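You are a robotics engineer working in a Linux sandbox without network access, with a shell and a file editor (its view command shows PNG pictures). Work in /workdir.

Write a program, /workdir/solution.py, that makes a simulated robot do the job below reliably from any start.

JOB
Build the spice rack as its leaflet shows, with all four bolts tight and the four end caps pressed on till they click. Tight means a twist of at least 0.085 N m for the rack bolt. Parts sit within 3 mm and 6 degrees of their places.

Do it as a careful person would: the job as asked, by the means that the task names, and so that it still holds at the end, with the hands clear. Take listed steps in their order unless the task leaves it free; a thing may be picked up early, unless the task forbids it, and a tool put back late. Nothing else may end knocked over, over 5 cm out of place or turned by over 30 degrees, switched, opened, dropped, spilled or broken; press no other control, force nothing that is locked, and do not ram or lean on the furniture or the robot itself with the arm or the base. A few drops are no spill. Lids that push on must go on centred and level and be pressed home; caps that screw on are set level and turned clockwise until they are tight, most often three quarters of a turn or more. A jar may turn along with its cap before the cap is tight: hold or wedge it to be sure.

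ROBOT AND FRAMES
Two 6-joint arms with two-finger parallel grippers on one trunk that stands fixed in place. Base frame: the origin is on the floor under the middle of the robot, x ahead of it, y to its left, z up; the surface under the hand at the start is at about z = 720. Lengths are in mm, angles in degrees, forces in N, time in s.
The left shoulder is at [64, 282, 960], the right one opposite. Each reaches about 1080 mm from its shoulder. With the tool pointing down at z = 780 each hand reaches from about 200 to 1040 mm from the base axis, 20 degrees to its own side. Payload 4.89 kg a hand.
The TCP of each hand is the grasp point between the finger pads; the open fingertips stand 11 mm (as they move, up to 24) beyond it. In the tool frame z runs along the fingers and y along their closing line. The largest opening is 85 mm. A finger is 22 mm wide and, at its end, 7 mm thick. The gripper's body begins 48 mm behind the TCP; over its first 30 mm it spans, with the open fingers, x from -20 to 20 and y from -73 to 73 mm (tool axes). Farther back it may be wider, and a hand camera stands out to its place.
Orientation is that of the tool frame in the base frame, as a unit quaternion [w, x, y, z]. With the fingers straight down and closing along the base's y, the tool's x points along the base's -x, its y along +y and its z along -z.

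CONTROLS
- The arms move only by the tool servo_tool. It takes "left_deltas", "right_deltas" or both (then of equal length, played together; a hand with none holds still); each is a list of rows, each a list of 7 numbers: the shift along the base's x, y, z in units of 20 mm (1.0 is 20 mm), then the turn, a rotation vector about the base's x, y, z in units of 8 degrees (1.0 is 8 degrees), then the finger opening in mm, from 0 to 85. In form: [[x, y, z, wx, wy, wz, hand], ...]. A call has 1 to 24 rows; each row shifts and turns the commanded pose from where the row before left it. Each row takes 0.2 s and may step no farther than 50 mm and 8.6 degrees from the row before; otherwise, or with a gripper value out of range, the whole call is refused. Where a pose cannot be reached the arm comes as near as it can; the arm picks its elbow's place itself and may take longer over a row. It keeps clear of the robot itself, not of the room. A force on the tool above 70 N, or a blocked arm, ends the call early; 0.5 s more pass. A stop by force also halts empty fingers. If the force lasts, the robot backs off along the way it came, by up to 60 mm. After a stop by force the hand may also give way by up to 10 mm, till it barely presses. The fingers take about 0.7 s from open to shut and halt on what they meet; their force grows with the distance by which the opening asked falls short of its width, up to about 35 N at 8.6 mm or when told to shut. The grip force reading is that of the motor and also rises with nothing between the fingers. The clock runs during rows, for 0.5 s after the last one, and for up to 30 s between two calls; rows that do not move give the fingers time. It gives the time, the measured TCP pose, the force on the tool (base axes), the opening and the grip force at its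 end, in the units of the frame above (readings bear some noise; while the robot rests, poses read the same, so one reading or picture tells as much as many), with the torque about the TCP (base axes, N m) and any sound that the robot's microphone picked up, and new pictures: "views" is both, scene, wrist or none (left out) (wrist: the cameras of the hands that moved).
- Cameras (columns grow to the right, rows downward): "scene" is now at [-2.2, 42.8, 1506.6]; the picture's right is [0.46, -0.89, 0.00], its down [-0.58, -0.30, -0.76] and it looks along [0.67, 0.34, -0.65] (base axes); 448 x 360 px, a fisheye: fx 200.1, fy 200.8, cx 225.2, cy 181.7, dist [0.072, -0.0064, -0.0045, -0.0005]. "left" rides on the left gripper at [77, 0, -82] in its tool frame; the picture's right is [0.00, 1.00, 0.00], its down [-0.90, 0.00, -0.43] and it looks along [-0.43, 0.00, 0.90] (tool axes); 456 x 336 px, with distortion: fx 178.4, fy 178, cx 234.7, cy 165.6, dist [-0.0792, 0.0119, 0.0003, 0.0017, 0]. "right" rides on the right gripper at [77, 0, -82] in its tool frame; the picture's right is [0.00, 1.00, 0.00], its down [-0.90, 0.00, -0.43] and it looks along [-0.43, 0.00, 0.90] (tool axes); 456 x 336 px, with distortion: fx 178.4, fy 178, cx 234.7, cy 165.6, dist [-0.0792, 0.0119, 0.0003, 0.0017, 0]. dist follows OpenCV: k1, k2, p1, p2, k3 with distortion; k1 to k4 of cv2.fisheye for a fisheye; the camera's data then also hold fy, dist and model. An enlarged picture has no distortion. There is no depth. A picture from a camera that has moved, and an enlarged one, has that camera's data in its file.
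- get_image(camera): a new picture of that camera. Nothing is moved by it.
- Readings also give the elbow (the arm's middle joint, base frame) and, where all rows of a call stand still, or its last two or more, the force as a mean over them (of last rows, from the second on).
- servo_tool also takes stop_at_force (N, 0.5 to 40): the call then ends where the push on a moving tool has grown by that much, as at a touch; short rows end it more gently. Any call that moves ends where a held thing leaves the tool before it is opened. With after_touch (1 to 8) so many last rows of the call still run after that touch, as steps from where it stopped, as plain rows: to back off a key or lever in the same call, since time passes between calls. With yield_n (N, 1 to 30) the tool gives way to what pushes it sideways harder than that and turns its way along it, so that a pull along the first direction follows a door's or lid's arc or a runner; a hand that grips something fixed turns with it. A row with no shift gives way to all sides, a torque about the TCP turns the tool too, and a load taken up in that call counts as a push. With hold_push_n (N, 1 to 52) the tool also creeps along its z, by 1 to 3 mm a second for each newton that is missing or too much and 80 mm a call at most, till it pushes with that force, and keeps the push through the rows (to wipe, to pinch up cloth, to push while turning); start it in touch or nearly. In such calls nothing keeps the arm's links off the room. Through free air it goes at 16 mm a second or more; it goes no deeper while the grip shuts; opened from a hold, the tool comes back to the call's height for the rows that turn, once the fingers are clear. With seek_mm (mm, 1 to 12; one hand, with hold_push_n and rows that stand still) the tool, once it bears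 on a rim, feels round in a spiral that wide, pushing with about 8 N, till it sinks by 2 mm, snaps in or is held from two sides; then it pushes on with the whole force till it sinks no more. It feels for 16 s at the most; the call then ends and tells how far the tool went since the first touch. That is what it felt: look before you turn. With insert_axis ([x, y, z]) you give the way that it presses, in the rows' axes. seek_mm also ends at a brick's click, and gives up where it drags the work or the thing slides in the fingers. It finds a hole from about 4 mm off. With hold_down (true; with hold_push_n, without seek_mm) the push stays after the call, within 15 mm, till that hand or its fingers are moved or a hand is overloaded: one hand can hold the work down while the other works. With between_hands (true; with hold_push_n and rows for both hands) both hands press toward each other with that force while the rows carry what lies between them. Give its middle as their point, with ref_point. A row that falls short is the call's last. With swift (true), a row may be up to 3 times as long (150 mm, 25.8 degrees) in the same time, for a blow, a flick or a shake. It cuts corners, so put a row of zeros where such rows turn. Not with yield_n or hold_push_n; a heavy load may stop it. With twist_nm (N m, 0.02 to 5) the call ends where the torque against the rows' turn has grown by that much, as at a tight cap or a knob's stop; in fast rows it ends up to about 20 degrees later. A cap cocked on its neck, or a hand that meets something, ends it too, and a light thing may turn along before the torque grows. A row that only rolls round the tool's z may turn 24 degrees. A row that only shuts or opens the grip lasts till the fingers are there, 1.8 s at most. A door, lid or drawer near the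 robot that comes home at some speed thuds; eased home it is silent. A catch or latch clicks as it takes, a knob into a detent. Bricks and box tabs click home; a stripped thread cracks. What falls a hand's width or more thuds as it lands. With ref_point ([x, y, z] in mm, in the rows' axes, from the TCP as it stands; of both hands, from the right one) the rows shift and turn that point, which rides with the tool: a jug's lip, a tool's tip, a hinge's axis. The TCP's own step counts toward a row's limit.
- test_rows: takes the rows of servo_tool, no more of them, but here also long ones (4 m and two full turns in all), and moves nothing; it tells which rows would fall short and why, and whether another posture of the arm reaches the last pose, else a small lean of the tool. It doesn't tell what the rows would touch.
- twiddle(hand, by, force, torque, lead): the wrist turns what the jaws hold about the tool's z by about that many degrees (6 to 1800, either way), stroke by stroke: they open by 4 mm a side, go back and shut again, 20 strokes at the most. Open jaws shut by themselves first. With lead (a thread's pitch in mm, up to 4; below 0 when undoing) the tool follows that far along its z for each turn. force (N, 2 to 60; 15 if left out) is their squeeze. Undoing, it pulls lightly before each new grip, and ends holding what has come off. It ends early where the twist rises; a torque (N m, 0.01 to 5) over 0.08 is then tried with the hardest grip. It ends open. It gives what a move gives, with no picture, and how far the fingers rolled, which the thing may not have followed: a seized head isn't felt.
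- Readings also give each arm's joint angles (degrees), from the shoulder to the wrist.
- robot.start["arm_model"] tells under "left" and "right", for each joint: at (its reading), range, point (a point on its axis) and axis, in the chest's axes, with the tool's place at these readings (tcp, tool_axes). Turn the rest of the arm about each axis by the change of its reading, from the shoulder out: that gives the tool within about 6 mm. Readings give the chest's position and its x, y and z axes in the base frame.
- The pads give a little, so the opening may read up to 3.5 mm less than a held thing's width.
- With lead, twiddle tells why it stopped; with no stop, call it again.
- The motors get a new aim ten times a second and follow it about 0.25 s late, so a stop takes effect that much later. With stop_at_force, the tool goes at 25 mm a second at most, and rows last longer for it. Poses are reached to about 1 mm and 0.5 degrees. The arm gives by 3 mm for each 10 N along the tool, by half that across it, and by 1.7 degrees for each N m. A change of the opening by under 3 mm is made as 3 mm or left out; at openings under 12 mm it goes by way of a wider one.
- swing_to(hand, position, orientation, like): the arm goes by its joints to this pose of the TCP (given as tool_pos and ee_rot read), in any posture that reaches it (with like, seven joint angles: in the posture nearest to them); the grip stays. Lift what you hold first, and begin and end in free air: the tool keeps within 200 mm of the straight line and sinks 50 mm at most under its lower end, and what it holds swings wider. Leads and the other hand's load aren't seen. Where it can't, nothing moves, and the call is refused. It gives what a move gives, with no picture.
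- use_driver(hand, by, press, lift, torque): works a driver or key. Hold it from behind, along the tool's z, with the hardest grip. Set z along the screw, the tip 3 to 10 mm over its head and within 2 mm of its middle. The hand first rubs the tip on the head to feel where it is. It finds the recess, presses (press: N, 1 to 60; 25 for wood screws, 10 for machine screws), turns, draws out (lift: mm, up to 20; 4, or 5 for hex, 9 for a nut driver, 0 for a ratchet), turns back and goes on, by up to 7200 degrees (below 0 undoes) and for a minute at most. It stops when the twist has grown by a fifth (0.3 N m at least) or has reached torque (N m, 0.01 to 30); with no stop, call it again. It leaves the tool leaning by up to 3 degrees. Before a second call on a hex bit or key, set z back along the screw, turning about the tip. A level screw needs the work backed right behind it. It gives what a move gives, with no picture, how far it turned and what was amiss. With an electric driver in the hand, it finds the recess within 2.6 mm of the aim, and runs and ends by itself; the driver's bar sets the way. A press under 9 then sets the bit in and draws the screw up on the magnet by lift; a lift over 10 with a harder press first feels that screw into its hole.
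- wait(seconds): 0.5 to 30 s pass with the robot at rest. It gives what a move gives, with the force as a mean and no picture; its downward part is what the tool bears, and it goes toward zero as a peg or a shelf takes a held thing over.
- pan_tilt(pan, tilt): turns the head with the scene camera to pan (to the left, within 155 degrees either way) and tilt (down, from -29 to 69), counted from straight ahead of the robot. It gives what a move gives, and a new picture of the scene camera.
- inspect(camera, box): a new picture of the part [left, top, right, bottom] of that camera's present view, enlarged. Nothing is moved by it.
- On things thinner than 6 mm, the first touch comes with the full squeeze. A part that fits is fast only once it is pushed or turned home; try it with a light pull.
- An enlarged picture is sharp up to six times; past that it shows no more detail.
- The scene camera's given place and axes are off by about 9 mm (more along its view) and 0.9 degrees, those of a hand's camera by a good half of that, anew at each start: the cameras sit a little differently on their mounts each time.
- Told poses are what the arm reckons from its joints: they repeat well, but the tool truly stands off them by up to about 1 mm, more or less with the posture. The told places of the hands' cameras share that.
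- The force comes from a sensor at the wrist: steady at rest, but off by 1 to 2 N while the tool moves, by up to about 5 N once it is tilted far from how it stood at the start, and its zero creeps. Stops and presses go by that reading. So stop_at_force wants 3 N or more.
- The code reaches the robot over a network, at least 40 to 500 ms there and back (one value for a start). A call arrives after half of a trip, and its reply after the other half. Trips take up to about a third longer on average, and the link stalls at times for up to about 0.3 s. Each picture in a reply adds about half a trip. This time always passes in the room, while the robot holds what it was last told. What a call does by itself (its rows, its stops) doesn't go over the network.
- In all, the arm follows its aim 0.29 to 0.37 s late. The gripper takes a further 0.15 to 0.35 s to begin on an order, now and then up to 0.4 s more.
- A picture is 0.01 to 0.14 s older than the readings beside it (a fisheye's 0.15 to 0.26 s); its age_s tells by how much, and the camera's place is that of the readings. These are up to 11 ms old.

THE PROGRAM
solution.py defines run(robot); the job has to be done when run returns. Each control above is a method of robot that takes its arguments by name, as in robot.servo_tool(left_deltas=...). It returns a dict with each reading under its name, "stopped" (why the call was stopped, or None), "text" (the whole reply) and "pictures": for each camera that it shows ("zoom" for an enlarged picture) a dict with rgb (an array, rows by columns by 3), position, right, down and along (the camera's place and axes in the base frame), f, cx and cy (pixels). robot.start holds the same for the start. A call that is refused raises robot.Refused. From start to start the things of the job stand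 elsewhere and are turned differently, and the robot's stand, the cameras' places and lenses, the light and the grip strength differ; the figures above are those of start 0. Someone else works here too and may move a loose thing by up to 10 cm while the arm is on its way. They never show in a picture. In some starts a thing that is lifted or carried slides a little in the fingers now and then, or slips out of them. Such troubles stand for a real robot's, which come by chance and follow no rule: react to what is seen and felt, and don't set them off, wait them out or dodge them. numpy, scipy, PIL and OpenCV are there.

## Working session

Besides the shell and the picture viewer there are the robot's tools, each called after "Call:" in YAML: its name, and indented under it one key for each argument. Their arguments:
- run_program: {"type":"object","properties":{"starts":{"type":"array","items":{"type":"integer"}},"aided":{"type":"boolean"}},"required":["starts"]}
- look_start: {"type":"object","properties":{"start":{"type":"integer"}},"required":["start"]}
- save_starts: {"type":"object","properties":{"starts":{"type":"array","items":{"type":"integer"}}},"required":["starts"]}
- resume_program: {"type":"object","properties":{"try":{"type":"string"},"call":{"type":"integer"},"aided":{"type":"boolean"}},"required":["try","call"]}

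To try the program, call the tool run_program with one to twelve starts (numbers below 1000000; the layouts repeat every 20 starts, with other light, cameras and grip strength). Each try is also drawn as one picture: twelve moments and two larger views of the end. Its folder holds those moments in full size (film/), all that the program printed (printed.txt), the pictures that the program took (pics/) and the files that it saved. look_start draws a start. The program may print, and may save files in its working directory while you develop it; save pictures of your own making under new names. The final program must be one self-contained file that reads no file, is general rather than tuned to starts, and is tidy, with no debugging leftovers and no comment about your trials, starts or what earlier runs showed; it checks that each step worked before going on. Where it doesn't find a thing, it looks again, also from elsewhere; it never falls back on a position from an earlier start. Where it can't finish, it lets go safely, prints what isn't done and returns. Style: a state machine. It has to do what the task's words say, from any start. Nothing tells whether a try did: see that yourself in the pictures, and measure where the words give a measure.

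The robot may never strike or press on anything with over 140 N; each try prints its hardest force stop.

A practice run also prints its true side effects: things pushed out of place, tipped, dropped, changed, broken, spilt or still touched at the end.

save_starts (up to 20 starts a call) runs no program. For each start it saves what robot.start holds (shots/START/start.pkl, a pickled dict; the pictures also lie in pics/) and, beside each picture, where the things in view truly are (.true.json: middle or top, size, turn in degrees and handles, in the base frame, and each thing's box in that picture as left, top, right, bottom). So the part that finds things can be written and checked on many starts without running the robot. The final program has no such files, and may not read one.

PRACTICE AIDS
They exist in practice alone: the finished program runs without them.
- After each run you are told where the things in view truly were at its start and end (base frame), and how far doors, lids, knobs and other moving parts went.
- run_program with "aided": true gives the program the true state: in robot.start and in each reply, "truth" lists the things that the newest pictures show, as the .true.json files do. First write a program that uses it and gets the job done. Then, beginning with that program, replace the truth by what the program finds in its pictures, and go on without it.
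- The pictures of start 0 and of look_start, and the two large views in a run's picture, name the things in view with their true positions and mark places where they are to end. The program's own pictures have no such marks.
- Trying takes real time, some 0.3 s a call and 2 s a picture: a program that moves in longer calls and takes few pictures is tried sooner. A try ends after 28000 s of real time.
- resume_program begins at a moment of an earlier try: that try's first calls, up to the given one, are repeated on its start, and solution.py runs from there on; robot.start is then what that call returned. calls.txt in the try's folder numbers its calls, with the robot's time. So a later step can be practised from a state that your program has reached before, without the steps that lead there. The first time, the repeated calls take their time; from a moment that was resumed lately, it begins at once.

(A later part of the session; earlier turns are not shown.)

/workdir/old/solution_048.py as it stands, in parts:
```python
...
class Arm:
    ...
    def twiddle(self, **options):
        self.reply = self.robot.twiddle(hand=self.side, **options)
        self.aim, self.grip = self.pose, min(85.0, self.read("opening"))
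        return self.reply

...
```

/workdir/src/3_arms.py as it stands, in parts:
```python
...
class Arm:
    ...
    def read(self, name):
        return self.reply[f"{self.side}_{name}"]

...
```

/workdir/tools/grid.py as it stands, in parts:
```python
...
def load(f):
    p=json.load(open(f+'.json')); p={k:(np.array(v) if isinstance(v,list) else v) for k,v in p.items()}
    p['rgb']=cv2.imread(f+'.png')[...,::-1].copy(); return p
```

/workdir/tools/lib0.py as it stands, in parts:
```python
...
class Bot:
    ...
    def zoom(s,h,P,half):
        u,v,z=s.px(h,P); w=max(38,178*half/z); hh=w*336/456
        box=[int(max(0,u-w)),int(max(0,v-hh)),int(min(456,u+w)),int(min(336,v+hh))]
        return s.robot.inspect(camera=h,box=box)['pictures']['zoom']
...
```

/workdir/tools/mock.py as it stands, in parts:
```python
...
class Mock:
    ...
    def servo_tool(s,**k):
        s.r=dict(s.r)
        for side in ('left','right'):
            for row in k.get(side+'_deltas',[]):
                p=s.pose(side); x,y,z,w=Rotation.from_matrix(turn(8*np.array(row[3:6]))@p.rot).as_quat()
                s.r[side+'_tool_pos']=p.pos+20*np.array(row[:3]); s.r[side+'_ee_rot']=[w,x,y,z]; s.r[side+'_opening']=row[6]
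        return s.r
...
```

```bash
cd /workdir && grep -n -A16 "JOB.*bolt" runs/030_start43/log.txt | grep -E "JOB|plan|twiddle|hold|measure" | cut -c1-210 | head -60; python3 - <<'E'
import json,glob,numpy as np
fs=sorted(glob.glob('/workdir/runs/048_start143/pics/*.json'))
fs=[f for f in fs if 'true' not in f]
calls=[l.split() for l in open('/workdir/runs/048_start143/calls.txt')]
ins=[c for c in calls if c[-1] in('inspect','pan_tilt','get_image')]
print(len(fs),len(ins)); print(fs[:5], open(fs[5]).read()[:400])
E
```

```text
55: 374 #177 JOB fit bolt [ 18.  135.  144.6] attempt 1
57- 392 #184   measure bolt p51 [-0.11  0.26  0.  ] h-0.00 share 1.00 
58- 392 #184   plan left o18 c0 y-45 t6 s23 y0 t6 s169 cpu 8
59- 410 #191   hold p52 [ 0.57  0.   -0.  ] share 0.91 raw [ 0.57  0.   -0.  ] 
62- 423 #199   measure bolt p53 [0.71 0.15 0.  ] h-0.00 share 1.00 
63: 423 #199 JOB fit bolt [-18.  135.  144.6] attempt 1
65- 442 #206   measure bolt p56 [-0.21 -0.61  0.  ] h-0.00 share 1.00 
66- 442 #206   plan right o18 c0 y0 t6 s374 y15 t6 s34 cpu 8
67- 462 #215   hold p57 [0.43 0.   0.  ] share 0.73 raw [0.43 0.   0.  ] 
70- 474 #223   hold p58 [-0.    0.02 -3.6 ] share 0.70 raw [-0.    0.02 -3.6 ] 
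73- 490 #232   measure bolt p59 [-0.26 -0.32  0.  ] h-0.00 share 1.00 
74: 490 #232 JOB fit bolt [  18.  -135.   144.6] attempt 1
76- 500 #238   measure bolt p62 [-0.32 -0.5   0.  ] h-0.00 share 1.00 
77- 500 #238   plan right o18 c0 y0 t0 s312 y0 t0 s122 cpu 9
78- 517 #246   hold p63 [-0.33 -0.   -0.  ] share 0.80 raw [-0.33 -0.   -0.  ] 
81- 528 #253   measure bolt p64 [0.67 0.88 0.  ] h-0.00 share 1.00 
82: 528 #253 JOB fit bolt [ -18.  -135.   144.6] attempt 1
84- 539 #259   measure bolt p67 [-0.38 -0.82  0.  ] h-0.00 share 1.00 
85- 539 #259   plan right o18 c0 y0 t0 s277 y0 t0 s154 cpu 9
86- 557 #268   hold p68 [ 0.07  0.   -0.  ] share 0.70 raw [ 0.07  0.   -0.  ] 
89- 574 #278   measure bolt p69 [ 0.97 -0.14  0.  ] h-0.00 share 1.00 
90: 574 #278 JOB tighten bolt [ 18.  135.  144.6] attempt 1
92- 590 #285   measure bolt p72 [0.6 0.7 0. ] h-0.00 share 1.00 
93- 662 #290     twiddle 1060.0 7 None [777.4, 164.8, 897.1] [-0.2, -0.6, 0.9]
94- 724 #292     twiddle 900.0 6 None [777.6, 165.6, 894.2] [0.2, -0.3, 0.6]
95- 758 #293     twiddle 202.0 4 the twist at the wrist rose to the torque asked for [777.3, 165.5, 894.0] [-0.1, -0.5, 0.5]
97: 770 #298 JOB tighten bolt [-18.  135.  144.6] attempt 1
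99- 778 #304   measure bolt p75 [-0.6  -0.27  0.  ] h-0.00 share 1.00 
100- 852 #310     twiddle 1060.0 7 None [740.8, 165.1, 896.9] [-0.4, -0.6, 0.0]
101- 915 #312     twiddle 900.0 6 None [742.1, 164.8, 894.3] [0.1, -0.1, 0.3]
102- 949 #313     twiddle 208.0 4 the twist at the wrist rose to the torque asked for [742.0, 165.0, 894.1] [0.6, -0.6, 0.3]
104: 960 #318 JOB tighten bolt [  18.  -135.   144.6] attempt 1
106- 976 #325   measure bolt p78 [ 0.42 -0.1   0.  ] h-0.00 share 1.00 
107-1051 #332     twiddle 1040.0 7 None [778.9, -105.0, 897.5] [0.2, -0.1, -0.1]
108-1113 #334     twiddle 900.0 6 None [778.0, -104.8, 894.3] [0.0, 0.0, -0.2]
109-1148 #335     twiddle 228.0 4 the twist at the wrist rose to the torque asked for [777.5, -105.1, 894.4] [0.3, -0.5, -0.3]
111:1159 #340 JOB tighten bolt [ -18.  -135.   144.6] attempt 1
113-1167 #346   measure bolt p81 [-0.59  0.21  0.  ] h-0.00 share 1.00 
114-1237 #350     twiddle 1040.0 7 None [741.2, -105.9, 897.3] [0.3, -0.5, -0.2]
115-1299 #352     twiddle 900.0 6 None [740.7, -105.3, 895.4] [0.2, -1.0, -0.1]
116-1335 #354     twiddle 228.0 4 the twist at the wrist rose to the torque asked for [741.0, -105.1, 894.5] [-0.1, -0.3, -0.1]
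118-1347 #359 JOB fit slat [ 17.   0. 152.] attempt 1
120-1364 #366   measure slat p84 [ 0.08 -0.5   0.  ] h0.05 share 1.00 
121-1364 #366   plan left o27 c0 y90 t0 s277 y90 t0 s85 cpu 11
122-1383 #374   hold p85 [0. 0. 0.] share 0.91 raw [-0.37 -0.    0.  ] 
125-1402 #384   measure slat p86 [-0.42 -0.31  0.  ] h0.19 share 1.00 
126-1402 #384 JOB fit slat [-17.   0. 152.] attempt 1
124 121
['/workdir/runs/048_start143/pics/000_left.json', '/workdir/runs/048_start143/pics/000_right.json', '/workdir/runs/048_start143/pics/000_scene.json', '/workdir/runs/048_start143/pics/004_scene.json', '/workdir/runs/048_start143/pics/005_zoom.json'] {"position": [797.0, 394.3, 1108.1], "right": [-0.0293, 0.9996, 0.0028], "down": [0.902, 0.0254, 0.4311], "along": [0.4308, 0.0151, -0.9024], "f": 532.7, "cx": 226.3, "cy": 356.6, "age_s": 0.138}
```

```bash
cd /workdir && python3 - <<'E'
import json,glob,os,numpy as np
for s in (143,151):
    print(s)
    first=min(int(l.split()[0]) for l in open(f'runs/048_start{s}/calls.txt') if 'twiddle' in l)
    for f in sorted(glob.glob(f'runs/048_start{s}/pics/*zoom.json')):
        n=int(os.path.basename(f)[:3])
        if first-112<n<first-60:
            d=json.load(open(f)); r=d['right']
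            print('  ',n,np.round(d['position']),'yaw %.0f'%(np.degrees(np.arctan2(r[1],r[0]))-90))
E
python3 - <<'E'
from PIL import Image, ImageDraw
import glob,os
ims=[]
for d in sorted(glob.glob('/workdir/runs/048_start*')):
    fs=sorted(glob.glob(d+'/pics/*.png'))
    print(d, [os.path.basename(f) for f in fs[-3:]], sorted(os.listdir(d+'/film'))[-3:])
E
```

```text
143
   168 [ 758. -157. 1116.] yaw 90
   170 [ 761. -183. 1021.] yaw 89
   172 [ 705.  -24. 1021.] yaw -1
   174 [ 762. -105. 1021.] yaw -0
   176 [ 704. -185. 1021.] yaw -0
   179 [ 762.  -27. 1021.] yaw -90
   181 [ 762.  -57. 1117.] yaw -90
   186 [ 743. -106. 1004.] yaw -0
   189 [713. 141. 994.] yaw 1
   191 [603.  29. 943.] yaw 0
   200 [ 762.  -48. 1028.] yaw -270
   210 [ 732.   22. 1058.] yaw 0
   218 [ 741.  120. 1022.] yaw -0
151
   174 [ 760. -104. 1017.] yaw -0
   176 [ 704. -185. 1016.] yaw -0
   179 [ 760.  -27. 1016.] yaw -90
   181 [ 761.  -57. 1113.] yaw -90
   186 [ 744. -105. 1004.] yaw 0
   189 [713. 142. 995.] yaw 1
   191 [602.  29. 944.] yaw 0
   200 [ 760.  -48. 1029.] yaw -270
   208 [ 733.   24. 1059.] yaw -0
   216 [ 744.  120. 1022.] yaw -0
   218 [ 732.  -52. 1020.] yaw -0
   220 [ 565. -309.  886.] yaw -1
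/workdir/runs/048_start140 ['640_zoom.png', '642_zoom.png', '652_zoom.png'] ['09_1204s.png', '10_1455s.png', '11_1685s.png']
/workdir/runs/048_start141 ['649_zoom.png', '651_zoom.png', '661_zoom.png'] ['09_1334s.png', '10_1589s.png', '11_1878s.png']
/workdir/runs/048_start142 ['636_zoom.png', '638_zoom.png', '647_zoom.png'] ['09_1338s.png', '10_1598s.png', '11_1943s.png']
/workdir/runs/048_start143 ['613_zoom.png', '615_zoom.png', '624_zoom.png'] ['09_1227s.png', '10_1514s.png', '11_1724s.png']
/workdir/runs/048_start146 ['596_zoom.png', '599_zoom.png', '609_zoom.png'] ['09_1160s.png', '10_1430s.png', '11_1640s.png']
/workdir/runs/048_start147 ['792_zoom.png', '794_zoom.png', '804_zoom.png'] ['09_1429s.png', '10_1807s.png', '11_2183s.png']
/workdir/runs/048_start150 ['652_zoom.png', '654_zoom.png', '662_zoom.png'] ['09_1249s.png', '10_1528s.png', '11_1841s.png']
/workdir/runs/048_start151 ['647_zoom.png', '649_zoom.png', '658_zoom.png'] ['09_1375s.png', '10_1611s.png', '11_1961s.png']
/workdir/runs/048_start153 ['621_zoom.png', '623_zoom.png', '633_zoom.png'] ['09_1175s.png', '10_1486s.png', '11_1657s.png']
/workdir/runs/048_start156 ['637_zoom.png', '639_zoom.png', '650_zoom.png'] ['09_1265s.png', '10_1515s.png', '11_1792s.png']
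/workdir/runs/048_start158 ['707_zoom.png', '713_zoom.png', '723_zoom.png'] ['09_1307s.png', '10_1654s.png', '11_1939s.png']
/workdir/runs/048_start159 ['711_zoom.png', '713_zoom.png', '722_zoom.png'] ['09_1387s.png', '10_1618s.png', '11_1991s.png']
```

```bash
cd /workdir && python3 - <<'E'
import json,glob,os,numpy as np
for s in (143,151):
    print(s)
    for f in sorted(glob.glob(f'runs/048_start{s}/pics/*zoom.json')):
        n=int(os.path.basename(f)[:3])
        if 219<n<268:
            d=json.load(open(f)); r=d['right']
            print('  ',n,np.round(d['position']),'yaw %.0f'%(np.degrees(np.arctan2(r[1],r[0]))-90))
from PIL import Image, ImageDraw
ds=sorted(glob.glob('/workdir/runs/048_start*'))
W,H=456,336
M=Image.new('RGB',(4*W,3*H))
for k,d in enumerate(ds):
    im=Image.open(sorted(glob.glob(d+'/pics/*.png'))[-1]).convert('RGB').resize((W,H))
    ImageDraw.Draw(im).text((4,4),d[-3:],fill=(255,255,0))
    M.paste(im,(k%4*W,k//4*H))
M.save('/tmp/m.png')
M=Image.new('RGB',(4*W,3*H))
for k,d in enumerate(ds):
    im=Image.open(sorted(glob.glob(d+'/film/*.png'))[-1]).convert('RGB')
    w,h=im.size
    im=im.crop((w//2-114,h//2-100,w//2+114,h//2+68)).resize((W,H),Image.LANCZOS)
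    ImageDraw.Draw(im).text((4,4),d[-3:],fill=(255,0,0))
    M.paste(im,(k%4*W,k//4*H))
M.save('/tmp/m2.png')
E
```

```text
143
   220 [ 728.  -52. 1019.] yaw -0
   222 [ 562. -313.  887.] yaw -1
   230 [ 692.  164. 1001.] yaw -0
   237 [ 761.  164. 1039.] yaw -0
   241 [ 742.  -61. 1022.] yaw 0
   243 [ 719.  102. 1016.] yaw 1
   245 [ 616. -337.  893.] yaw 0
   255 [ 659.  141. 1002.] yaw 15
   262 [ 700.  144. 1008.] yaw 1
   264 [ 720.  102. 1016.] yaw 1
   267 [ 744.  -62. 1022.] yaw 0
151
   220 [ 565. -309.  886.] yaw -1
   231 [ 694.  166. 1002.] yaw -0
   242 [ 762.  165. 1041.] yaw 0
   245 [ 744.  -60. 1022.] yaw 0
   247 [ 720.  103. 1015.] yaw 1
   249 [ 618. -335.  893.] yaw 0
   258 [ 660.  141. 1001.] yaw 15
```

View /tmp/m2.png

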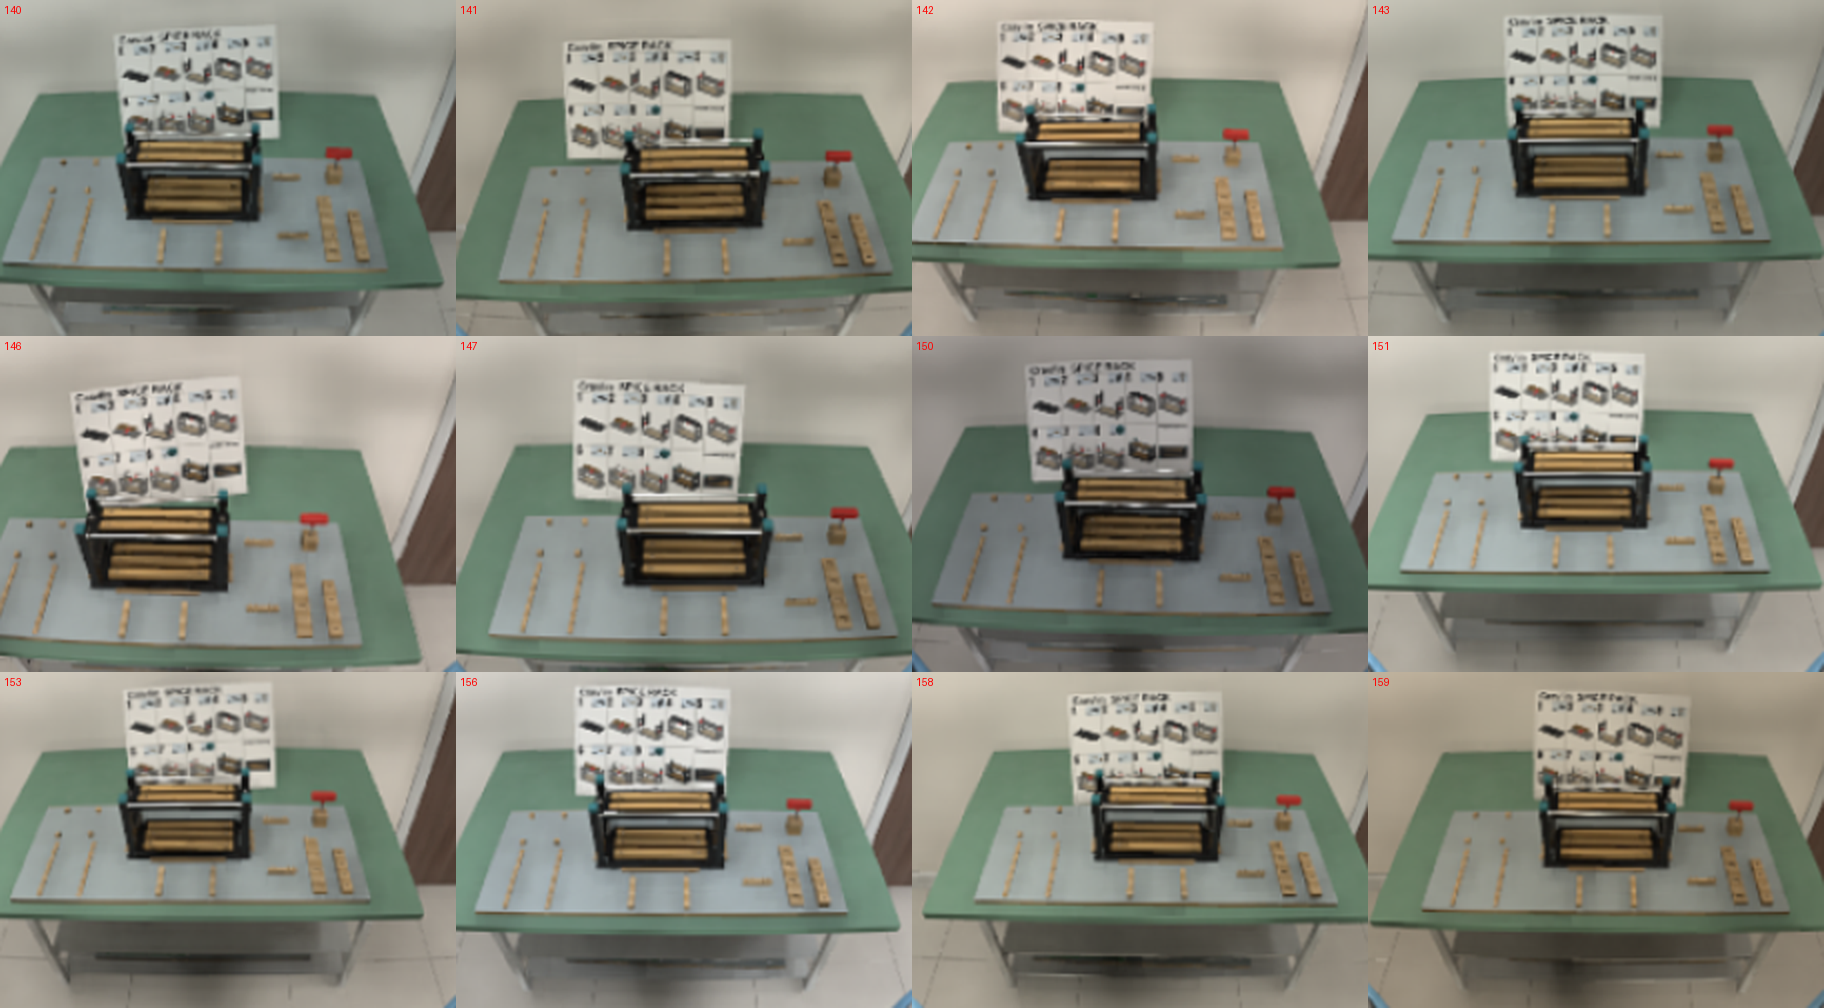

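```bash
cd /workdir && cmp solution.py old/solution_048.py && cmp solution.py runs/048_start143/solution.py && cat > solution.py <<'E'
def run(robot):
    def bolts(tag, side):
        r = robot.get_image(camera=side)
        print(tag, [(t["centre"], t["yaw"]) for t in r["truth"] if t["name"] == "rack bolt"])
    s = robot.start
    side = min(("left", "right"), key=lambda h: s[h + "_tool_pos"][2])
    print("the replayed call ended with:", s["stopped"], side, s[side + "_tool_pos"])
    bolts("before", side)
    r = robot.twiddle(hand=side, by=200, lead=1.0, torque=0.11)
    print(r["stopped"], r["fingers rolled"])
    bolts("after", side)
E
```

```text
(no output)
```

Call:
resume_program:
  try: "048_start143"
  call: 283
  aided: true

```text
start 143: the program ran to its end; ended at 719 s after 3 calls; force stops 0; side effects: none; picture: runs/049_start143/film.png
truly, at the start (base frame, mm): bamboo slat middle [595.0, 325.0, 748.0], turned -90.0 degrees; bamboo slat middle [631.0, 325.0, 748.0], turned -90.0 degrees; bamboo slat middle [667.0, 325.0, 748.0], turned -90.0 degrees; bamboo slat middle [703.0, 325.0, 748.0], turned -90.0 degrees; bamboo slat middle [739.0, 325.0, 748.0], turned -90.0 degrees; side frame middle [832.0, 380.0, 815.0], turned -90.0 degrees; guard rod middle [740.0, -170.0, 754.0], turned 0.0 degrees; side frame middle [832.0, 290.0, 815.0], turned -90.0 degrees; guard rod middle [740.0, -210.0, 754.0], turned 0.0 degrees; upper shelf middle [620.0, 30.0, 755.0], turned -90.0 degrees; rack bolt middle [600.0, -335.0, 749.0], turned -90.0 degrees; end cap middle [605.0, -272.0, 748.0], turned -90.0 degrees; rack bolt middle [635.0, -335.0, 749.0], turned -90.0 degrees; end cap middle [653.0, -272.0, 748.0], turned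 -90.0 degrees; rack bolt middle [670.0, -335.0, 749.0], turned -90.0 degrees; end cap middle [701.0, -272.0, 748.0], turned -90.0 degrees
truly, at the end (base frame, mm): bamboo slat middle [794.0, 30.0, 755.0], turned -90.0 degrees; bamboo slat middle [760.0, 30.0, 755.0], turned -90.0 degrees; bamboo slat middle [726.0, 30.0, 755.0], turned -90.0 degrees; bamboo slat middle [703.0, 325.0, 748.0], turned -90.0 degrees; bamboo slat middle [739.0, 325.0, 748.0], turned -90.0 degrees; side frame middle [760.0, 165.0, 823.0], turned -90.0 degrees; guard rod middle [740.0, -170.0, 754.0], turned 0.0 degrees; side frame middle [760.0, -105.0, 823.0], turned -90.0 degrees; guard rod middle [740.0, -210.0, 754.0], turned 0.0 degrees; upper shelf middle [760.0, 31.0, 871.0], turned -90.0 degrees; rack bolt middle [778.0, 165.0, 865.0], turned -64.0 degrees; end cap middle [605.0, -272.0, 748.0], turned -90.0 degrees; rack bolt middle [742.0, 165.0, 871.0], turned -75.0 degrees; end cap middle [653.0, -272.0, 748.0], turned -90.0 degrees; rack bolt middle [778.0, -105.0, 871.0], turned -90.0 degrees; end cap middle [701.0, -272.0, 748.0], turned -90.0 degrees
the replayed call ended with: the twist at the wrist rose to the torque asked for left [778.2, 164.3, 893.2]
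before [([778.0, 165.0, 865.0], -58.0), ([742.0, 165.0, 871.0], -75.0), ([778.0, -105.0, 871.0], -90.0)]
the twist at the wrist rose to the torque asked for 1.0
after [([778.0, 165.0, 865.0], -64.0), ([742.0, 165.0, 871.0], -75.0), ([778.0, -105.0, 871.0], -90.0)]
```

```bash
cd /workdir && cp old/solution_048.py solution.py && cmp solution.py runs/048_start143/solution.py && python3 -c "import solution; print('restored', callable(solution.run))"; cat runs/049*/printed.txt
```

```text
restored True
the replayed call ended with: the twist at the wrist rose to the torque asked for left [778.2, 164.3, 893.2]
before [([778.0, 165.0, 865.0], -58.0), ([742.0, 165.0, 871.0], -75.0), ([778.0, -105.0, 871.0], -90.0)]
the twist at the wrist rose to the torque asked for 1.0
after [([778.0, 165.0, 865.0], -64.0), ([742.0, 165.0, 871.0], -75.0), ([778.0, -105.0, 871.0], -90.0)]
```

```bash
cd /workdir && cat > solution.py <<'E'
def run(robot):
    def yaw():
        r = robot.get_image(camera="left")
        return [t["yaw"] for t in r["truth"] if t["name"] == "rack bolt"][0]
    r = robot.wait(seconds=1)
    print("open", r["left_torque"], r["left_ft_force"], yaw())
    r = robot.servo_tool(left_deltas=[[0, 0, 0, 0, 0, 0, 0]] * 6)
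    print("shut", r["left_torque"], r["left_ft_force"], r["left_opening"], yaw())
    for k in range(1, 17):
        r = robot.servo_tool(left_deltas=[[0, 0, 0, 0, 0, -0.25 / 8, 0]] * 3 + [[0, 0, 0, 0, 0, 0, 0]] * 2)
        print(k * 0.75, r["left_torque"][2], yaw())
E
```

```text
(no output)
```

Call:
resume_program:
  try: "048_start143"
  call: 283
  aided: true

```text
start 143: the program ran to its end; ended at 743 s after 36 calls; force stops 0; side effects: sr bolt0 is still touched; picture: runs/050_start143/film.png
truly, at the start (base frame, mm): bamboo slat middle [595.0, 325.0, 748.0], turned -90.0 degrees; bamboo slat middle [631.0, 325.0, 748.0], turned -90.0 degrees; bamboo slat middle [667.0, 325.0, 748.0], turned -90.0 degrees; bamboo slat middle [703.0, 325.0, 748.0], turned -90.0 degrees; bamboo slat middle [739.0, 325.0, 748.0], turned -90.0 degrees; side frame middle [832.0, 380.0, 815.0], turned -90.0 degrees; guard rod middle [740.0, -170.0, 754.0], turned 0.0 degrees; side frame middle [832.0, 290.0, 815.0], turned -90.0 degrees; guard rod middle [740.0, -210.0, 754.0], turned 0.0 degrees; upper shelf middle [620.0, 30.0, 755.0], turned -90.0 degrees; rack bolt middle [600.0, -335.0, 749.0], turned -90.0 degrees; end cap middle [605.0, -272.0, 748.0], turned -90.0 degrees; rack bolt middle [635.0, -335.0, 749.0], turned -90.0 degrees; end cap middle [653.0, -272.0, 748.0], turned -90.0 degrees; rack bolt middle [670.0, -335.0, 749.0], turned -90.0 degrees; end cap middle [701.0, -272.0, 748.0], turned -90.0 degrees
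truly, at the end (base frame, mm): bamboo slat middle [794.0, 30.0, 755.0], turned -90.0 degrees; bamboo slat middle [761.0, 30.0, 755.0], turned -90.0 degrees; bamboo slat middle [726.0, 30.0, 755.0], turned -90.0 degrees; bamboo slat middle [703.0, 325.0, 748.0], turned -90.0 degrees; bamboo slat middle [739.0, 325.0, 748.0], turned -90.0 degrees; side frame middle [760.0, 165.0, 823.0], turned -90.0 degrees; guard rod middle [740.0, -170.0, 754.0], turned 0.0 degrees; side frame middle [760.0, -105.0, 823.0], turned -90.0 degrees; guard rod middle [740.0, -210.0, 754.0], turned 0.0 degrees; upper shelf middle [760.0, 31.0, 871.0], turned -90.0 degrees; rack bolt middle [778.0, 165.0, 865.0], turned -66.0 degrees; end cap middle [605.0, -272.0, 748.0], turned -90.0 degrees; rack bolt middle [742.0, 165.0, 871.0], turned -75.0 degrees; end cap middle [653.0, -272.0, 748.0], turned -90.0 degrees; rack bolt middle [778.0, -105.0, 871.0], turned -90.0 degrees; end cap middle [701.0, -272.0, 748.0], turned -90.0 degrees
open [-0.04, 0.32, 0.01] [2.2, 0.3, 0.5] -58.0
shut [-0.04, 0.33, 0.01] [2.4, 0.5, 0.8] 8.4 -58.0
0.75 0.06 -59.0
1.5 0.07 -59.0
2.25 0.06 -59.0
3.0 0.07 -59.0
3.75 0.07 -60.0
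4.5 0.07 -60.0
5.25 0.08 -61.0
6.0 0.07 -61.0
6.75 0.09 -62.0
7.5 0.07 -62.0
8.25 0.08 -63.0
9.0 0.08 -64.0
9.75 0.07 -64.0
10.5 0.08 -65.0
11.25 0.08 -66.0
12.0 0.08 -66.0
```

```bash
cd /workdir && cp old/solution_048.py solution.py && cmp solution.py runs/048_start143/solution.py && python3 -c "import solution; print('restored', callable(solution.run))"
```

```text
restored True
```

```bash
cd /workdir; for d in runs/0[0-2]*; do if grep -q -E "twiddle|use_driver|twist_nm" $d/solution.py 2>/dev/null && grep -q -E "twiddle|use_driver" $d/calls.txt; then echo "== $d $(wc -l < $d/solution.py) $(wc -l < $d/printed.txt)"; fi; done; ls; ls notes* 2>/dev/null; grep -l -i -E "crack|strip" runs/*/printed.txt runs/*/log.txt 2>/dev/null
```

```text
== runs/014_start0 491 0
== runs/015_start0 483 0
== runs/016_start0 506 19
== runs/017_start0 550 19
== runs/018_start0 583 17
== runs/019_start0 577 14
== runs/020_start0 585 0
== runs/026_start13 1628 1
== runs/026_start9 1628 3
__pycache__
build.sh
log.txt
old
pics
runs
shots
solution.py
src
start0
tools
```

```bash
cd /workdir && for r in 014 015 016 017 018 019 020; do echo "== $r"; cat runs/${r}_start0/printed.txt | cut -c1-200 | head -20; grep -h -i -E "twid|torq|twist" runs/${r}_start0/log.txt | cut -c1-330 | head -14; done
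```

```text
== 014
== 015
left_torque: [0.06, -0.04, 0.01]
right_torque: [-0.1, -0.06, 0.0]
tw t=532 [691.6 -55.3 894.3] yaw 35.52 F [-0.1  0.2  0.3] T [-0.08, -0.03, -0.01] o 14.8 0.1 ['fingers rolled: 767.0', 'strokes: 7', 'stopped: the twist at the wrist rose to the torque asked for']
    ['fingers rolled: 767.0', 'strokes: 7', 'stopped: the twist at the wrist rose to the torque asked for'] ['stopped', 'text', 'time', 'chest position', 'chest axes', 'head pan, tilt', 'fingers rolled', 'strokes', 'truth', 'pictures']
left_torque: [0.05, 0.01, 0.01]
right_torque: [-0.08, -0.03, -0.01]
tw t=545 [691.7 -55.1 894.3] yaw 29.65 F [-0.2  0.3 -0.1] T [-0.07, -0.03, 0.0] o 14.8 0.1 ['fingers rolled: 1.0', 'strokes: 2', 'stopped: the twist at the wrist rose to the torque asked for']
    ['fingers rolled: 1.0', 'strokes: 2', 'stopped: the twist at the wrist rose to the torque asked for'] ['stopped', 'text', 'time', 'chest position', 'chest axes', 'head pan, tilt', 'fingers rolled', 'strokes', 'truth', 'pictures']
left_torque: [0.05, -0.03, 0.02]
right_torque: [-0.07, -0.03, 0.0]
== 016
Traceback (most recent call last):
  File "solution.py", line 502, in run
    bolt(robot,L,base@Pose((-90,-365,22)),base@Pose((18,135,139)),Z)
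    ~~~~^^^^^^^^^^^^^^^^^^^^^^^^^^^^^^^^^^^^^^^^^^^^^^^^^^^^^^^^^^^^
  File "solution.py", line 476, in bolt
    held=bolt_pick(R,stock,Z)
  File "solution.py", line 461, in bolt_pick
    R.travel(stock@hand_at(77,0,70,0),Z,grip=22)
    ~~~~~~~~^^^^^^^^^^^^^^^^^^^^^^^^^^^^^^^^^^^^
  File "solution.py", line 306, in travel
    self.move(self.aim.at_height(max(height, self.aim.pos[2])), target.at_height(height), target, grip=grip)
    ~~~~~~~~~^^^^^^^^^^^^^^^^^^^^^^^^^^^^^^^^^^^^^^^^^^^^^^^^^^^^^^^^^^^^^^^^^^^^^^^^^^^^^^^^^^^^^^^^^^^^^^^
  File "solution.py", line 301, in move
    raise Trouble(f"the {self.side} arm does not reach {np.round(targets[-1].pos)}")
<run_path>.Trouble: the left arm does not reach [ 698. -284.  827.]
tw t=558 [691.8 -54.7 894.2] yaw 19.33 F [ 0.   0.5 -0.1] T [-0.11, 0.01, 0.03] o 14.8 0.0 ['fingers rolled: 6.0', 'strokes: 2', 'stopped: the twist at the wrist rose to the torque asked for']
    ['fingers rolled: 6.0', 'strokes: 2', 'stopped: the twist at the wrist rose to the torque asked for'] ['stopped', 'text', 'time', 'chest position', 'chest axes', 'head pan, tilt', 'fingers rolled', 'strokes', 'truth', 'pictures']
tw t=787 [728.3 -54.6 893.8] yaw 27.76 F [-0.4  0.7 -0.6] T [-0.15, -0.06, 0.01] o 14.8 0.1 ['fingers rolled: 253.0', 'strokes: 4', 'stopped: the twist at the wrist rose to the torque asked for']
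    ['fingers rolled: 253.0', 'strokes: 4', 'stopped: the twist at the wrist rose to the torque asked for'] ['stopped', 'text', 'time', 'chest position', 'chest axes', 'head pan, tilt', 'fingers rolled', 'strokes', 'truth', 'pictures']
== 017
Traceback (most recent call last):
  File "solution.py", line 541, in run
    bolt(robot,L,base@Pose((-90,-365,22)),base@Pose((18,135,139)),Z)
    ~~~~^^^^^^^^^^^^^^^^^^^^^^^^^^^^^^^^^^^^^^^^^^^^^^^^^^^^^^^^^^^^
  File "solution.py", line 476, in bolt
    held=bolt_pick(R,stock,Z)
  File "solution.py", line 461, in bolt_pick
    R.travel(stock@(hand_at(77,0,70,0) if R.side=='right' else hand_at(0,0,60,0)),Z,grip=22)
    ~~~~~~~~^^^^^^^^^^^^^^^^^^^^^^^^^^^^^^^^^^^^^^^^^^^^^^^^^^^^^^^^^^^^^^^^^^^^^^^^^^^^^^^^
  File "solution.py", line 306, in travel
    self.move(self.aim.at_height(max(height, self.aim.pos[2])), target.at_height(height), target, grip=grip)
    ~~~~~~~~~^^^^^^^^^^^^^^^^^^^^^^^^^^^^^^^^^^^^^^^^^^^^^^^^^^^^^^^^^^^^^^^^^^^^^^^^^^^^^^^^^^^^^^^^^^^^^^^
  File "solution.py", line 301, in move
    raise Trouble(f"the {self.side} arm does not reach {np.round(targets[-1].pos)}")
<run_path>.Trouble: the left arm does not reach [ 621. -284.  817.]
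== 018
Traceback (most recent call last):
  File "solution.py", line 581, in run
    cap(R,base@Pose((-155,-302,23)),base@Pose((50,-135,178)),Z)
    ~~~^^^^^^^^^^^^^^^^^^^^^^^^^^^^^^^^^^^^^^^^^^^^^^^^^^^^^^^^
  File "solution.py", line 523, in cap
    R.move(tool.shifted(z=14)); R.settle(tool.shifted(z=14),.25); note(R,'over'); log('want',tool.pos)
                                ~~~~~~~~^^^^^^^^^^^^^^^^^^^^^^^^
  File "solution.py", line 319, in settle
    self.move(away, aim)
    ~~~~~~~~~^^^^^^^^^^^
  File "solution.py", line 301, in move
    raise Trouble(f"the {self.side} arm does not reach {np.round(targets[-1].pos)}")
<run_path>.Trouble: the right arm does not reach [761. -55. 941.]
tw t=1014 [727.8 215.  895.3] yaw 19.22 F [-0.5 -0.6  0.6] T [0.09, -0.07, 0.02] o 14.8 0.1 ['fingers rolled: 227.0', 'strokes: 4', 'stopped: the twist at the wrist rose to the torque asked for']
    ['fingers rolled: 227.0', 'strokes: 4', 'stopped: the twist at the wrist rose to the torque asked for'] ['stopped', 'text', 'time', 'chest position', 'chest axes', 'head pan, tilt', 'fingers rolled', 'strokes', 'truth', 'pictures']
tw t=1247 [692.  215.3 894.3] yaw 7.57 F [-0.3 -0.8  0.9] T [0.11, -0.04, 0.02] o 15.6 0.1 ['fingers rolled: 247.0', 'strokes: 4', 'stopped: the twist at the wrist rose to the torque asked for']
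    ['fingers rolled: 247.0', 'strokes: 4', 'stopped: the twist at the wrist rose to the torque asked for'] ['stopped', 'text', 'time', 'chest position', 'chest axes', 'head pan, tilt', 'fingers rolled', 'strokes', 'truth', 'pictures']
== 019
Traceback (most recent call last):
  File "solution.py", line 573, in run
    rod(R,base@Pose((-20,-200,19)),base@Pose((50,0,156),yaw=90),Z,20)
    ~~~^^^^^^^^^^^^^^^^^^^^^^^^^^^^^^^^^^^^^^^^^^^^^^^^^^^^^^^^^^^^^^
  File "solution.py", line 499, in rod
    R.move(R.aim.shifted(z=25),step=7); note(R,'lifted')
    ~~~~~~^^^^^^^^^^^^^^^^^^^^^^^^^^^^
  File "solution.py", line 298, in move
    raise Trouble(f"a move was cut short: {stop}")
<run_path>.Trouble: a move was cut short: stopped in row 5 (right hand): the held thing left the tool; the commanded pose is now the measured one
== 020
```

```bash
cd /workdir && for r in 014 015 016; do echo "== $r"; grep -n "twiddle\|def tw\| tw(" runs/${r}_start0/solution.py | cut -c1-200;  grep -h -E "^tw |bolt" runs/${r}_start0/log.txt | cut -c1-260 | head -24; done; python3 -c "
import json,glob
f=sorted(glob.glob('shots/0/pics/*true.json'))[-1]
d=json.load(open(f))
d=d if isinstance(d,list) else d.get('things',d)
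for t in d:
    if t['name'] in('red hex key',) or t['name']=='rack bolt': print(t)
" | cut -c1-500 | head -4; ls tools; ls pics | head -30
```

```text
== 014
490:    say(R,'tw',robot.twiddle(hand='right',by=360,lead=1.0))
at bolt t=356 [ 550.5 -285.4  777.1] yaw 0.34 F [-0.2  0.2  0.5] T [-0.06, -0.04, 0.01] o 22.3 0.0 []
tw t=400 [692.3 -54.5 898.6] yaw 0.11 F [-0.1 -0.2 -0.3] T [-0.01, -0.03, 0.0] o 14.8 0.1 ['fingers rolled: 360.0', 'strokes: 4']
== 015
481:        r=robot.twiddle(hand='right',by=1800,lead=1.0,torque=0.14)
tw t=464 [691.4 -55.4 895.9] yaw -130.31 F [-0.4  0.4 -0.4] T [-0.1, -0.06, 0.0] o 14.8 0.1 ['fingers rolled: 1030.0', 'strokes: 7']
tw t=532 [691.6 -55.3 894.3] yaw 35.52 F [-0.1  0.2  0.3] T [-0.08, -0.03, -0.01] o 14.8 0.1 ['fingers rolled: 767.0', 'strokes: 7', 'stopped: the twist at the wrist rose to the torque asked for']
tw t=545 [691.7 -55.1 894.3] yaw 29.65 F [-0.2  0.3 -0.1] T [-0.07, -0.03, 0.0] o 14.8 0.1 ['fingers rolled: 1.0', 'strokes: 2', 'stopped: the twist at the wrist rose to the torque asked for']
== 016
482:        r=robot.twiddle(hand=R.side,by=1800,lead=1.0,torque=0.16)
494:        r=robot.twiddle(hand='right',by=90,lead=1.0,torque=tq)
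tw t=558 [691.8 -54.7 894.2] yaw 19.33 F [ 0.   0.5 -0.1] T [-0.11, 0.01, 0.03] o 14.8 0.0 ['fingers rolled: 6.0', 'strokes: 2', 'stopped: the twist at the wrist rose to the torque asked for']
tw t=567 [691.9 -54.5 894. ] yaw -70.30 F [ 0.   0.3 -0.2] T [-0.08, -0.01, -0.01] o 15.6 0.1 ['fingers rolled: 90.0', 'strokes: 2']
tw t=583 [692.2 -54.6 894.3] yaw -100.80 F [ 0.   0.6 -0.1] T [-0.12, 0.0, 0.02] o 16.1 0.1 ['fingers rolled: 90.0', 'strokes: 2']
at bolt t=605 [ 584.9 -285.6  775.9] yaw 0.34 F [0.  0.6 0.4] T [-0.13, -0.03, 0.03] o 22.1 0.1 []
tw t=690 [728.5 -54.5 897.2] yaw -129.84 F [-0.1  0.8 -0.5] T [-0.16, -0.02, 0.0] o 14.8 0.0 ['fingers rolled: 1030.0', 'strokes: 7']
tw t=752 [728.  -55.  894.1] yaw -130.31 F [ 0.2  0.4 -0.2] T [-0.13, 0.03, 0.0] o 14.8 0.1 ['fingers rolled: 900.0', 'strokes: 6']
tw t=787 [728.3 -54.6 893.8] yaw 27.76 F [-0.4  0.7 -0.6] T [-0.15, -0.06, 0.01] o 14.8 0.1 ['fingers rolled: 253.0', 'strokes: 4', 'stopped: the twist at the wrist rose to the torque asked for']
{'name': 'red hex key', 'centre': [780.0, -255.0, 787.0], 'size': [20.0, 62.0, 95.0], 'yaw': 0.0, 'tilt': 0, 'foot_top_z': [740.0, 835.0], 'box': [344, 210, 357, 221]}
ba0.py
base.py
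ed.py
gaps.py
grid.py
holds.py
lib0.py
loc.py
mc.py
mcs.py
mock.py
mont.py
off.py
raw.py
reg.py
show.py
slide.py
vis0.py
```

```bash
cd /workdir && sed -n 490,497p runs/016_start0/solution.py | cut -c1-200; cat > solution.py <<'E'
def run(robot):
    def yaw():
        r = robot.get_image(camera="left")
        return [t["yaw"] for t in r["truth"] if t["name"] == "rack bolt"][0]
    def turn(deg, rows, **k):
        return robot.servo_tool(left_deltas=[[0, 0, 0, 0, 0, -deg / rows / 8, 0]] * rows, **k)
    out = open("log.txt", "w")
    def say(*a): print(*a, file=out, flush=True)
    r = turn(0, 6)
    say("shut", r["left_torque"], r["left_grasp_force"], yaw())
    for thr in (0.12, 0.10, 0.09, 0.08, 0.07, 0.06):
        r = turn(1.2, 6, twist_nm=thr)
        say("thr", thr, r["stopped"], r["left_torque"][2], yaw())
        robot.servo_tool(left_deltas=[[0, 0, 0, 0, 0, 0, 15]] * 3)
        say("   zero", turn(0, 5)["left_torque"][2])
    r = turn(1, 4); say("relax", r["left_torque"][2], [robot.wait(seconds=s)["left_torque"][2] for s in (0.5, 1, 2, 4)])
    for k in range(1, 21):
        r = turn(4, 4)
        say(k * 4, r["left_torque"][2], yaw(), r["stopped"], [l for l in r["text"].split("\n") if "heard" in l])
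E
```

```text
    L.mount=np.array([-5.6,-2.05,-6.6,-.19,-.6,.28]); base=Pose((709.94,80.9,735.2),yaw=.1); Z=970
    R.mount=np.array([-1.17,-.85,-4.33,.08,-.3,.11])
    seat=base@Pose((-18,-135,139))
    for tq in (.2,.26,.32):
        r=robot.twiddle(hand='right',by=90,lead=1.0,torque=tq)
        say(R,'tw',r); log([(t['centre'],t['yaw']) for t in r['truth'] if t['name']=='rack bolt'])
        R.look(seat([(0,0,0)]),25); truth(R,'rack bolt')
    R.move(R.aim.shifted(z=60),step=15)
```

Call:
resume_program:
  try: "048_start143"
  call: 283
  aided: true

```text
start 143: the program ran to its end; ended at 795 s after 71 calls; force stops 0; side effects: sr bolt0 is still touched; picture: runs/051_start143/film.png
truly, at the start (base frame, mm): bamboo slat middle [595.0, 325.0, 748.0], turned -90.0 degrees; bamboo slat middle [631.0, 325.0, 748.0], turned -90.0 degrees; bamboo slat middle [667.0, 325.0, 748.0], turned -90.0 degrees; bamboo slat middle [703.0, 325.0, 748.0], turned -90.0 degrees; bamboo slat middle [739.0, 325.0, 748.0], turned -90.0 degrees; side frame middle [832.0, 380.0, 815.0], turned -90.0 degrees; guard rod middle [740.0, -170.0, 754.0], turned 0.0 degrees; side frame middle [832.0, 290.0, 815.0], turned -90.0 degrees; guard rod middle [740.0, -210.0, 754.0], turned 0.0 degrees; upper shelf middle [620.0, 30.0, 755.0], turned -90.0 degrees; rack bolt middle [600.0, -335.0, 749.0], turned -90.0 degrees; end cap middle [605.0, -272.0, 748.0], turned -90.0 degrees; rack bolt middle [635.0, -335.0, 749.0], turned -90.0 degrees; end cap middle [653.0, -272.0, 748.0], turned -90.0 degrees; rack bolt middle [670.0, -335.0, 749.0], turned -90.0 degrees; end cap middle [701.0, -272.0, 748.0], turned -90.0 degrees
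truly, at the end (base frame, mm): bamboo slat middle [794.0, 30.0, 755.0], turned -90.0 degrees; bamboo slat middle [760.0, 30.0, 755.0], turned -90.0 degrees; bamboo slat middle [726.0, 30.0, 755.0], turned -90.0 degrees; bamboo slat middle [703.0, 325.0, 748.0], turned -90.0 degrees; bamboo slat middle [739.0, 325.0, 748.0], turned -90.0 degrees; side frame middle [761.0, 165.0, 823.0], turned -90.0 degrees; guard rod middle [740.0, -170.0, 754.0], turned 0.0 degrees; side frame middle [760.0, -105.0, 823.0], turned -90.0 degrees; guard rod middle [740.0, -210.0, 754.0], turned 0.0 degrees; upper shelf middle [761.0, 31.0, 871.0], turned -90.0 degrees; rack bolt middle [779.0, 165.0, 865.0], turned -79.0 degrees; end cap middle [605.0, -272.0, 748.0], turned -90.0 degrees; rack bolt middle [743.0, 165.0, 871.0], turned -75.0 degrees; end cap middle [653.0, -272.0, 748.0], turned -90.0 degrees; rack bolt middle [778.0, -105.0, 871.0], turned -90.0 degrees; end cap middle [701.0, -272.0, 748.0], turned -90.0 degrees
```

```bash
cd /workdir && cp old/solution_048.py solution.py; cat runs/051*/log.txt
```

```text
shut [-0.02, 0.28, 0.01] 34.1 -58.0
thr 0.12 None 0.07 -59.0
   zero 0.03
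thr 0.1 None 0.06 -59.0
   zero 0.03
thr 0.09 None 0.07 -59.0
   zero 0.04
thr 0.08 stopped in row 3 (left hand): the torque grew by the amount asked; the commanded pose is now the measured one 0.04 -59.0
   zero 0.03
thr 0.07 stopped in row 4 (left hand): the torque grew by the amount asked; the commanded pose is now the measured one 0.03 -59.0
   zero 0.04
thr 0.06 stopped in row 4 (left hand): the torque grew by the amount asked; the commanded pose is now the measured one 0.03 -60.0
   zero 0.04
relax 0.1 [0.07, 0.07, 0.07, 0.07]
4 0.12 -63.0 None []
8 0.11 -66.0 None []
12 0.12 -70.0 None []
16 0.13 -73.0 None []
20 0.14 -75.0 None []
24 0.14 -76.0 None []
28 0.14 -76.0 None []
32 0.12 -77.0 None []
36 0.11 -78.0 None []
40 0.1 -78.0 None []
44 0.1 -78.0 None []
48 0.1 -78.0 None []
52 0.06 -78.0 None []
56 0.05 -78.0 None []
60 0.02 -78.0 None []
64 -0.01 -78.0 None []
68 -0.03 -78.0 None []
72 0.01 -78.0 None []
76 0.09 -78.0 None []
80 0.14 -79.0 None []
```

```bash
cd /workdir && grep -v "^    \[\|_torque" runs/016_start0/log.txt | head -12 | cut -c1-260; grep -v "^    \[\|_torque" runs/015_start0/log.txt | head -20 | cut -c1-260; ls /tmp/*.png | head -50; for d in runs/00[0-4]*; do echo $d $(ls $d/pics | grep -c zoom.png); done
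```

```text
tw t=558 [691.8 -54.7 894.2] yaw 19.33 F [ 0.   0.5 -0.1] T [-0.11, 0.01, 0.03] o 14.8 0.0 ['fingers rolled: 6.0', 'strokes: 2', 'stopped: the twist at the wrist rose to the torque asked for']
[([692.0, -55.0, 865.0], -123.0), ([585.0, -285.0, 749.0], -90.0), ([620.0, -285.0, 749.0], -90.0)]
   truth [([692.0, -55.0, 865.0], -123.0, 0), ([585.0, -285.0, 749.0], -90.0, 0), ([620.0, -285.0, 749.0], -90.0, 0)]
tw t=567 [691.9 -54.5 894. ] yaw -70.30 F [ 0.   0.3 -0.2] T [-0.08, -0.01, -0.01] o 15.6 0.1 ['fingers rolled: 90.0', 'strokes: 2']
[([692.0, -55.0, 865.0], -124.0), ([585.0, -285.0, 749.0], -90.0), ([620.0, -285.0, 749.0], -90.0)]
   truth [([692.0, -55.0, 865.0], -124.0, 0), ([585.0, -285.0, 749.0], -90.0, 0), ([620.0, -285.0, 749.0], -90.0, 0)]
tw t=583 [692.2 -54.6 894.3] yaw -100.80 F [ 0.   0.6 -0.1] T [-0.12, 0.0, 0.02] o 16.1 0.1 ['fingers rolled: 90.0', 'strokes: 2']
[([692.0, -55.0, 865.0], -126.0), ([585.0, -285.0, 749.0], -90.0), ([620.0, -285.0, 749.0], -90.0)]
   truth [([692.0, -55.0, 865.0], -126.0, 0), ([585.0, -285.0, 749.0], -90.0, 0), ([620.0, -285.0, 749.0], -90.0, 0)]
  head [-0.68 -0.12  0.  ]
at bolt t=605 [ 584.9 -285.6  775.9] yaw 0.34 F [0.  0.6 0.4] T [-0.13, -0.03, 0.03] o 22.1 0.1 []
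gripped t=607 [ 584.9 -285.7  776. ] yaw 0.34 F [-0.6  0.4  0.7] T [-0.14, -0.09, 0.01] o 9.6 34.0 []
tw t=464 [691.4 -55.4 895.9] yaw -130.31 F [-0.4  0.4 -0.4] T [-0.1, -0.06, 0.0] o 14.8 0.1 ['fingers rolled: 1030.0', 'strokes: 7']
time: 463.8
left_tool_pos: [449.0, 479.5, 1050.5]
left_ee_rot: [0.002, 0.003, 1.0, -0.001]
left_ft_force: [-0.3, -0.4, 0.8]
left_mean force: [-0.27, -0.48, 1.0]
left_opening: 85.2
left_grasp_force: 0.0
left_joint angles: [-28.7, -15.7, 0.0, 117.0, 101.5, 89.8, -29.1]
left_elbow: [-37.9, 359.0, 1369.0]
right_tool_pos: [691.4, -55.4, 895.9]
right_ee_rot: [-0.003, 0.907, 0.42, 0.0]
right_ft_force: [-0.4, 0.4, -0.4]
right_mean force: [-0.33, 0.2, -0.3]
right_opening: 14.8
right_grasp_force: 0.1
right_joint angles: [19.3, 37.4, 0.0, 
   truth [([692.0, -55.0, 868.0], -40.0, 0)]
tw t=532 [691.6 -55.3 894.3] yaw 35.52 F [-0.1  0.2  0.3] T [-0.08, -0.03, -0.01] o 14.8 0.1 ['fingers rolled: 767.0', 'strokes: 7', 'stopped: the twist at the wrist rose to the torque asked for']
time: 531.8
/tmp/a.png
/tmp/b.png
/tmp/f_frame10.png
/tmp/m.png
/tmp/m1.png
/tmp/m2.png
runs/003_start0 0
runs/004_start0 0ls: cannot access 'runs/003_start0/pics': No such file or directory
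ls: cannot access 'runs/004_start0/pics': No such file or directory
```

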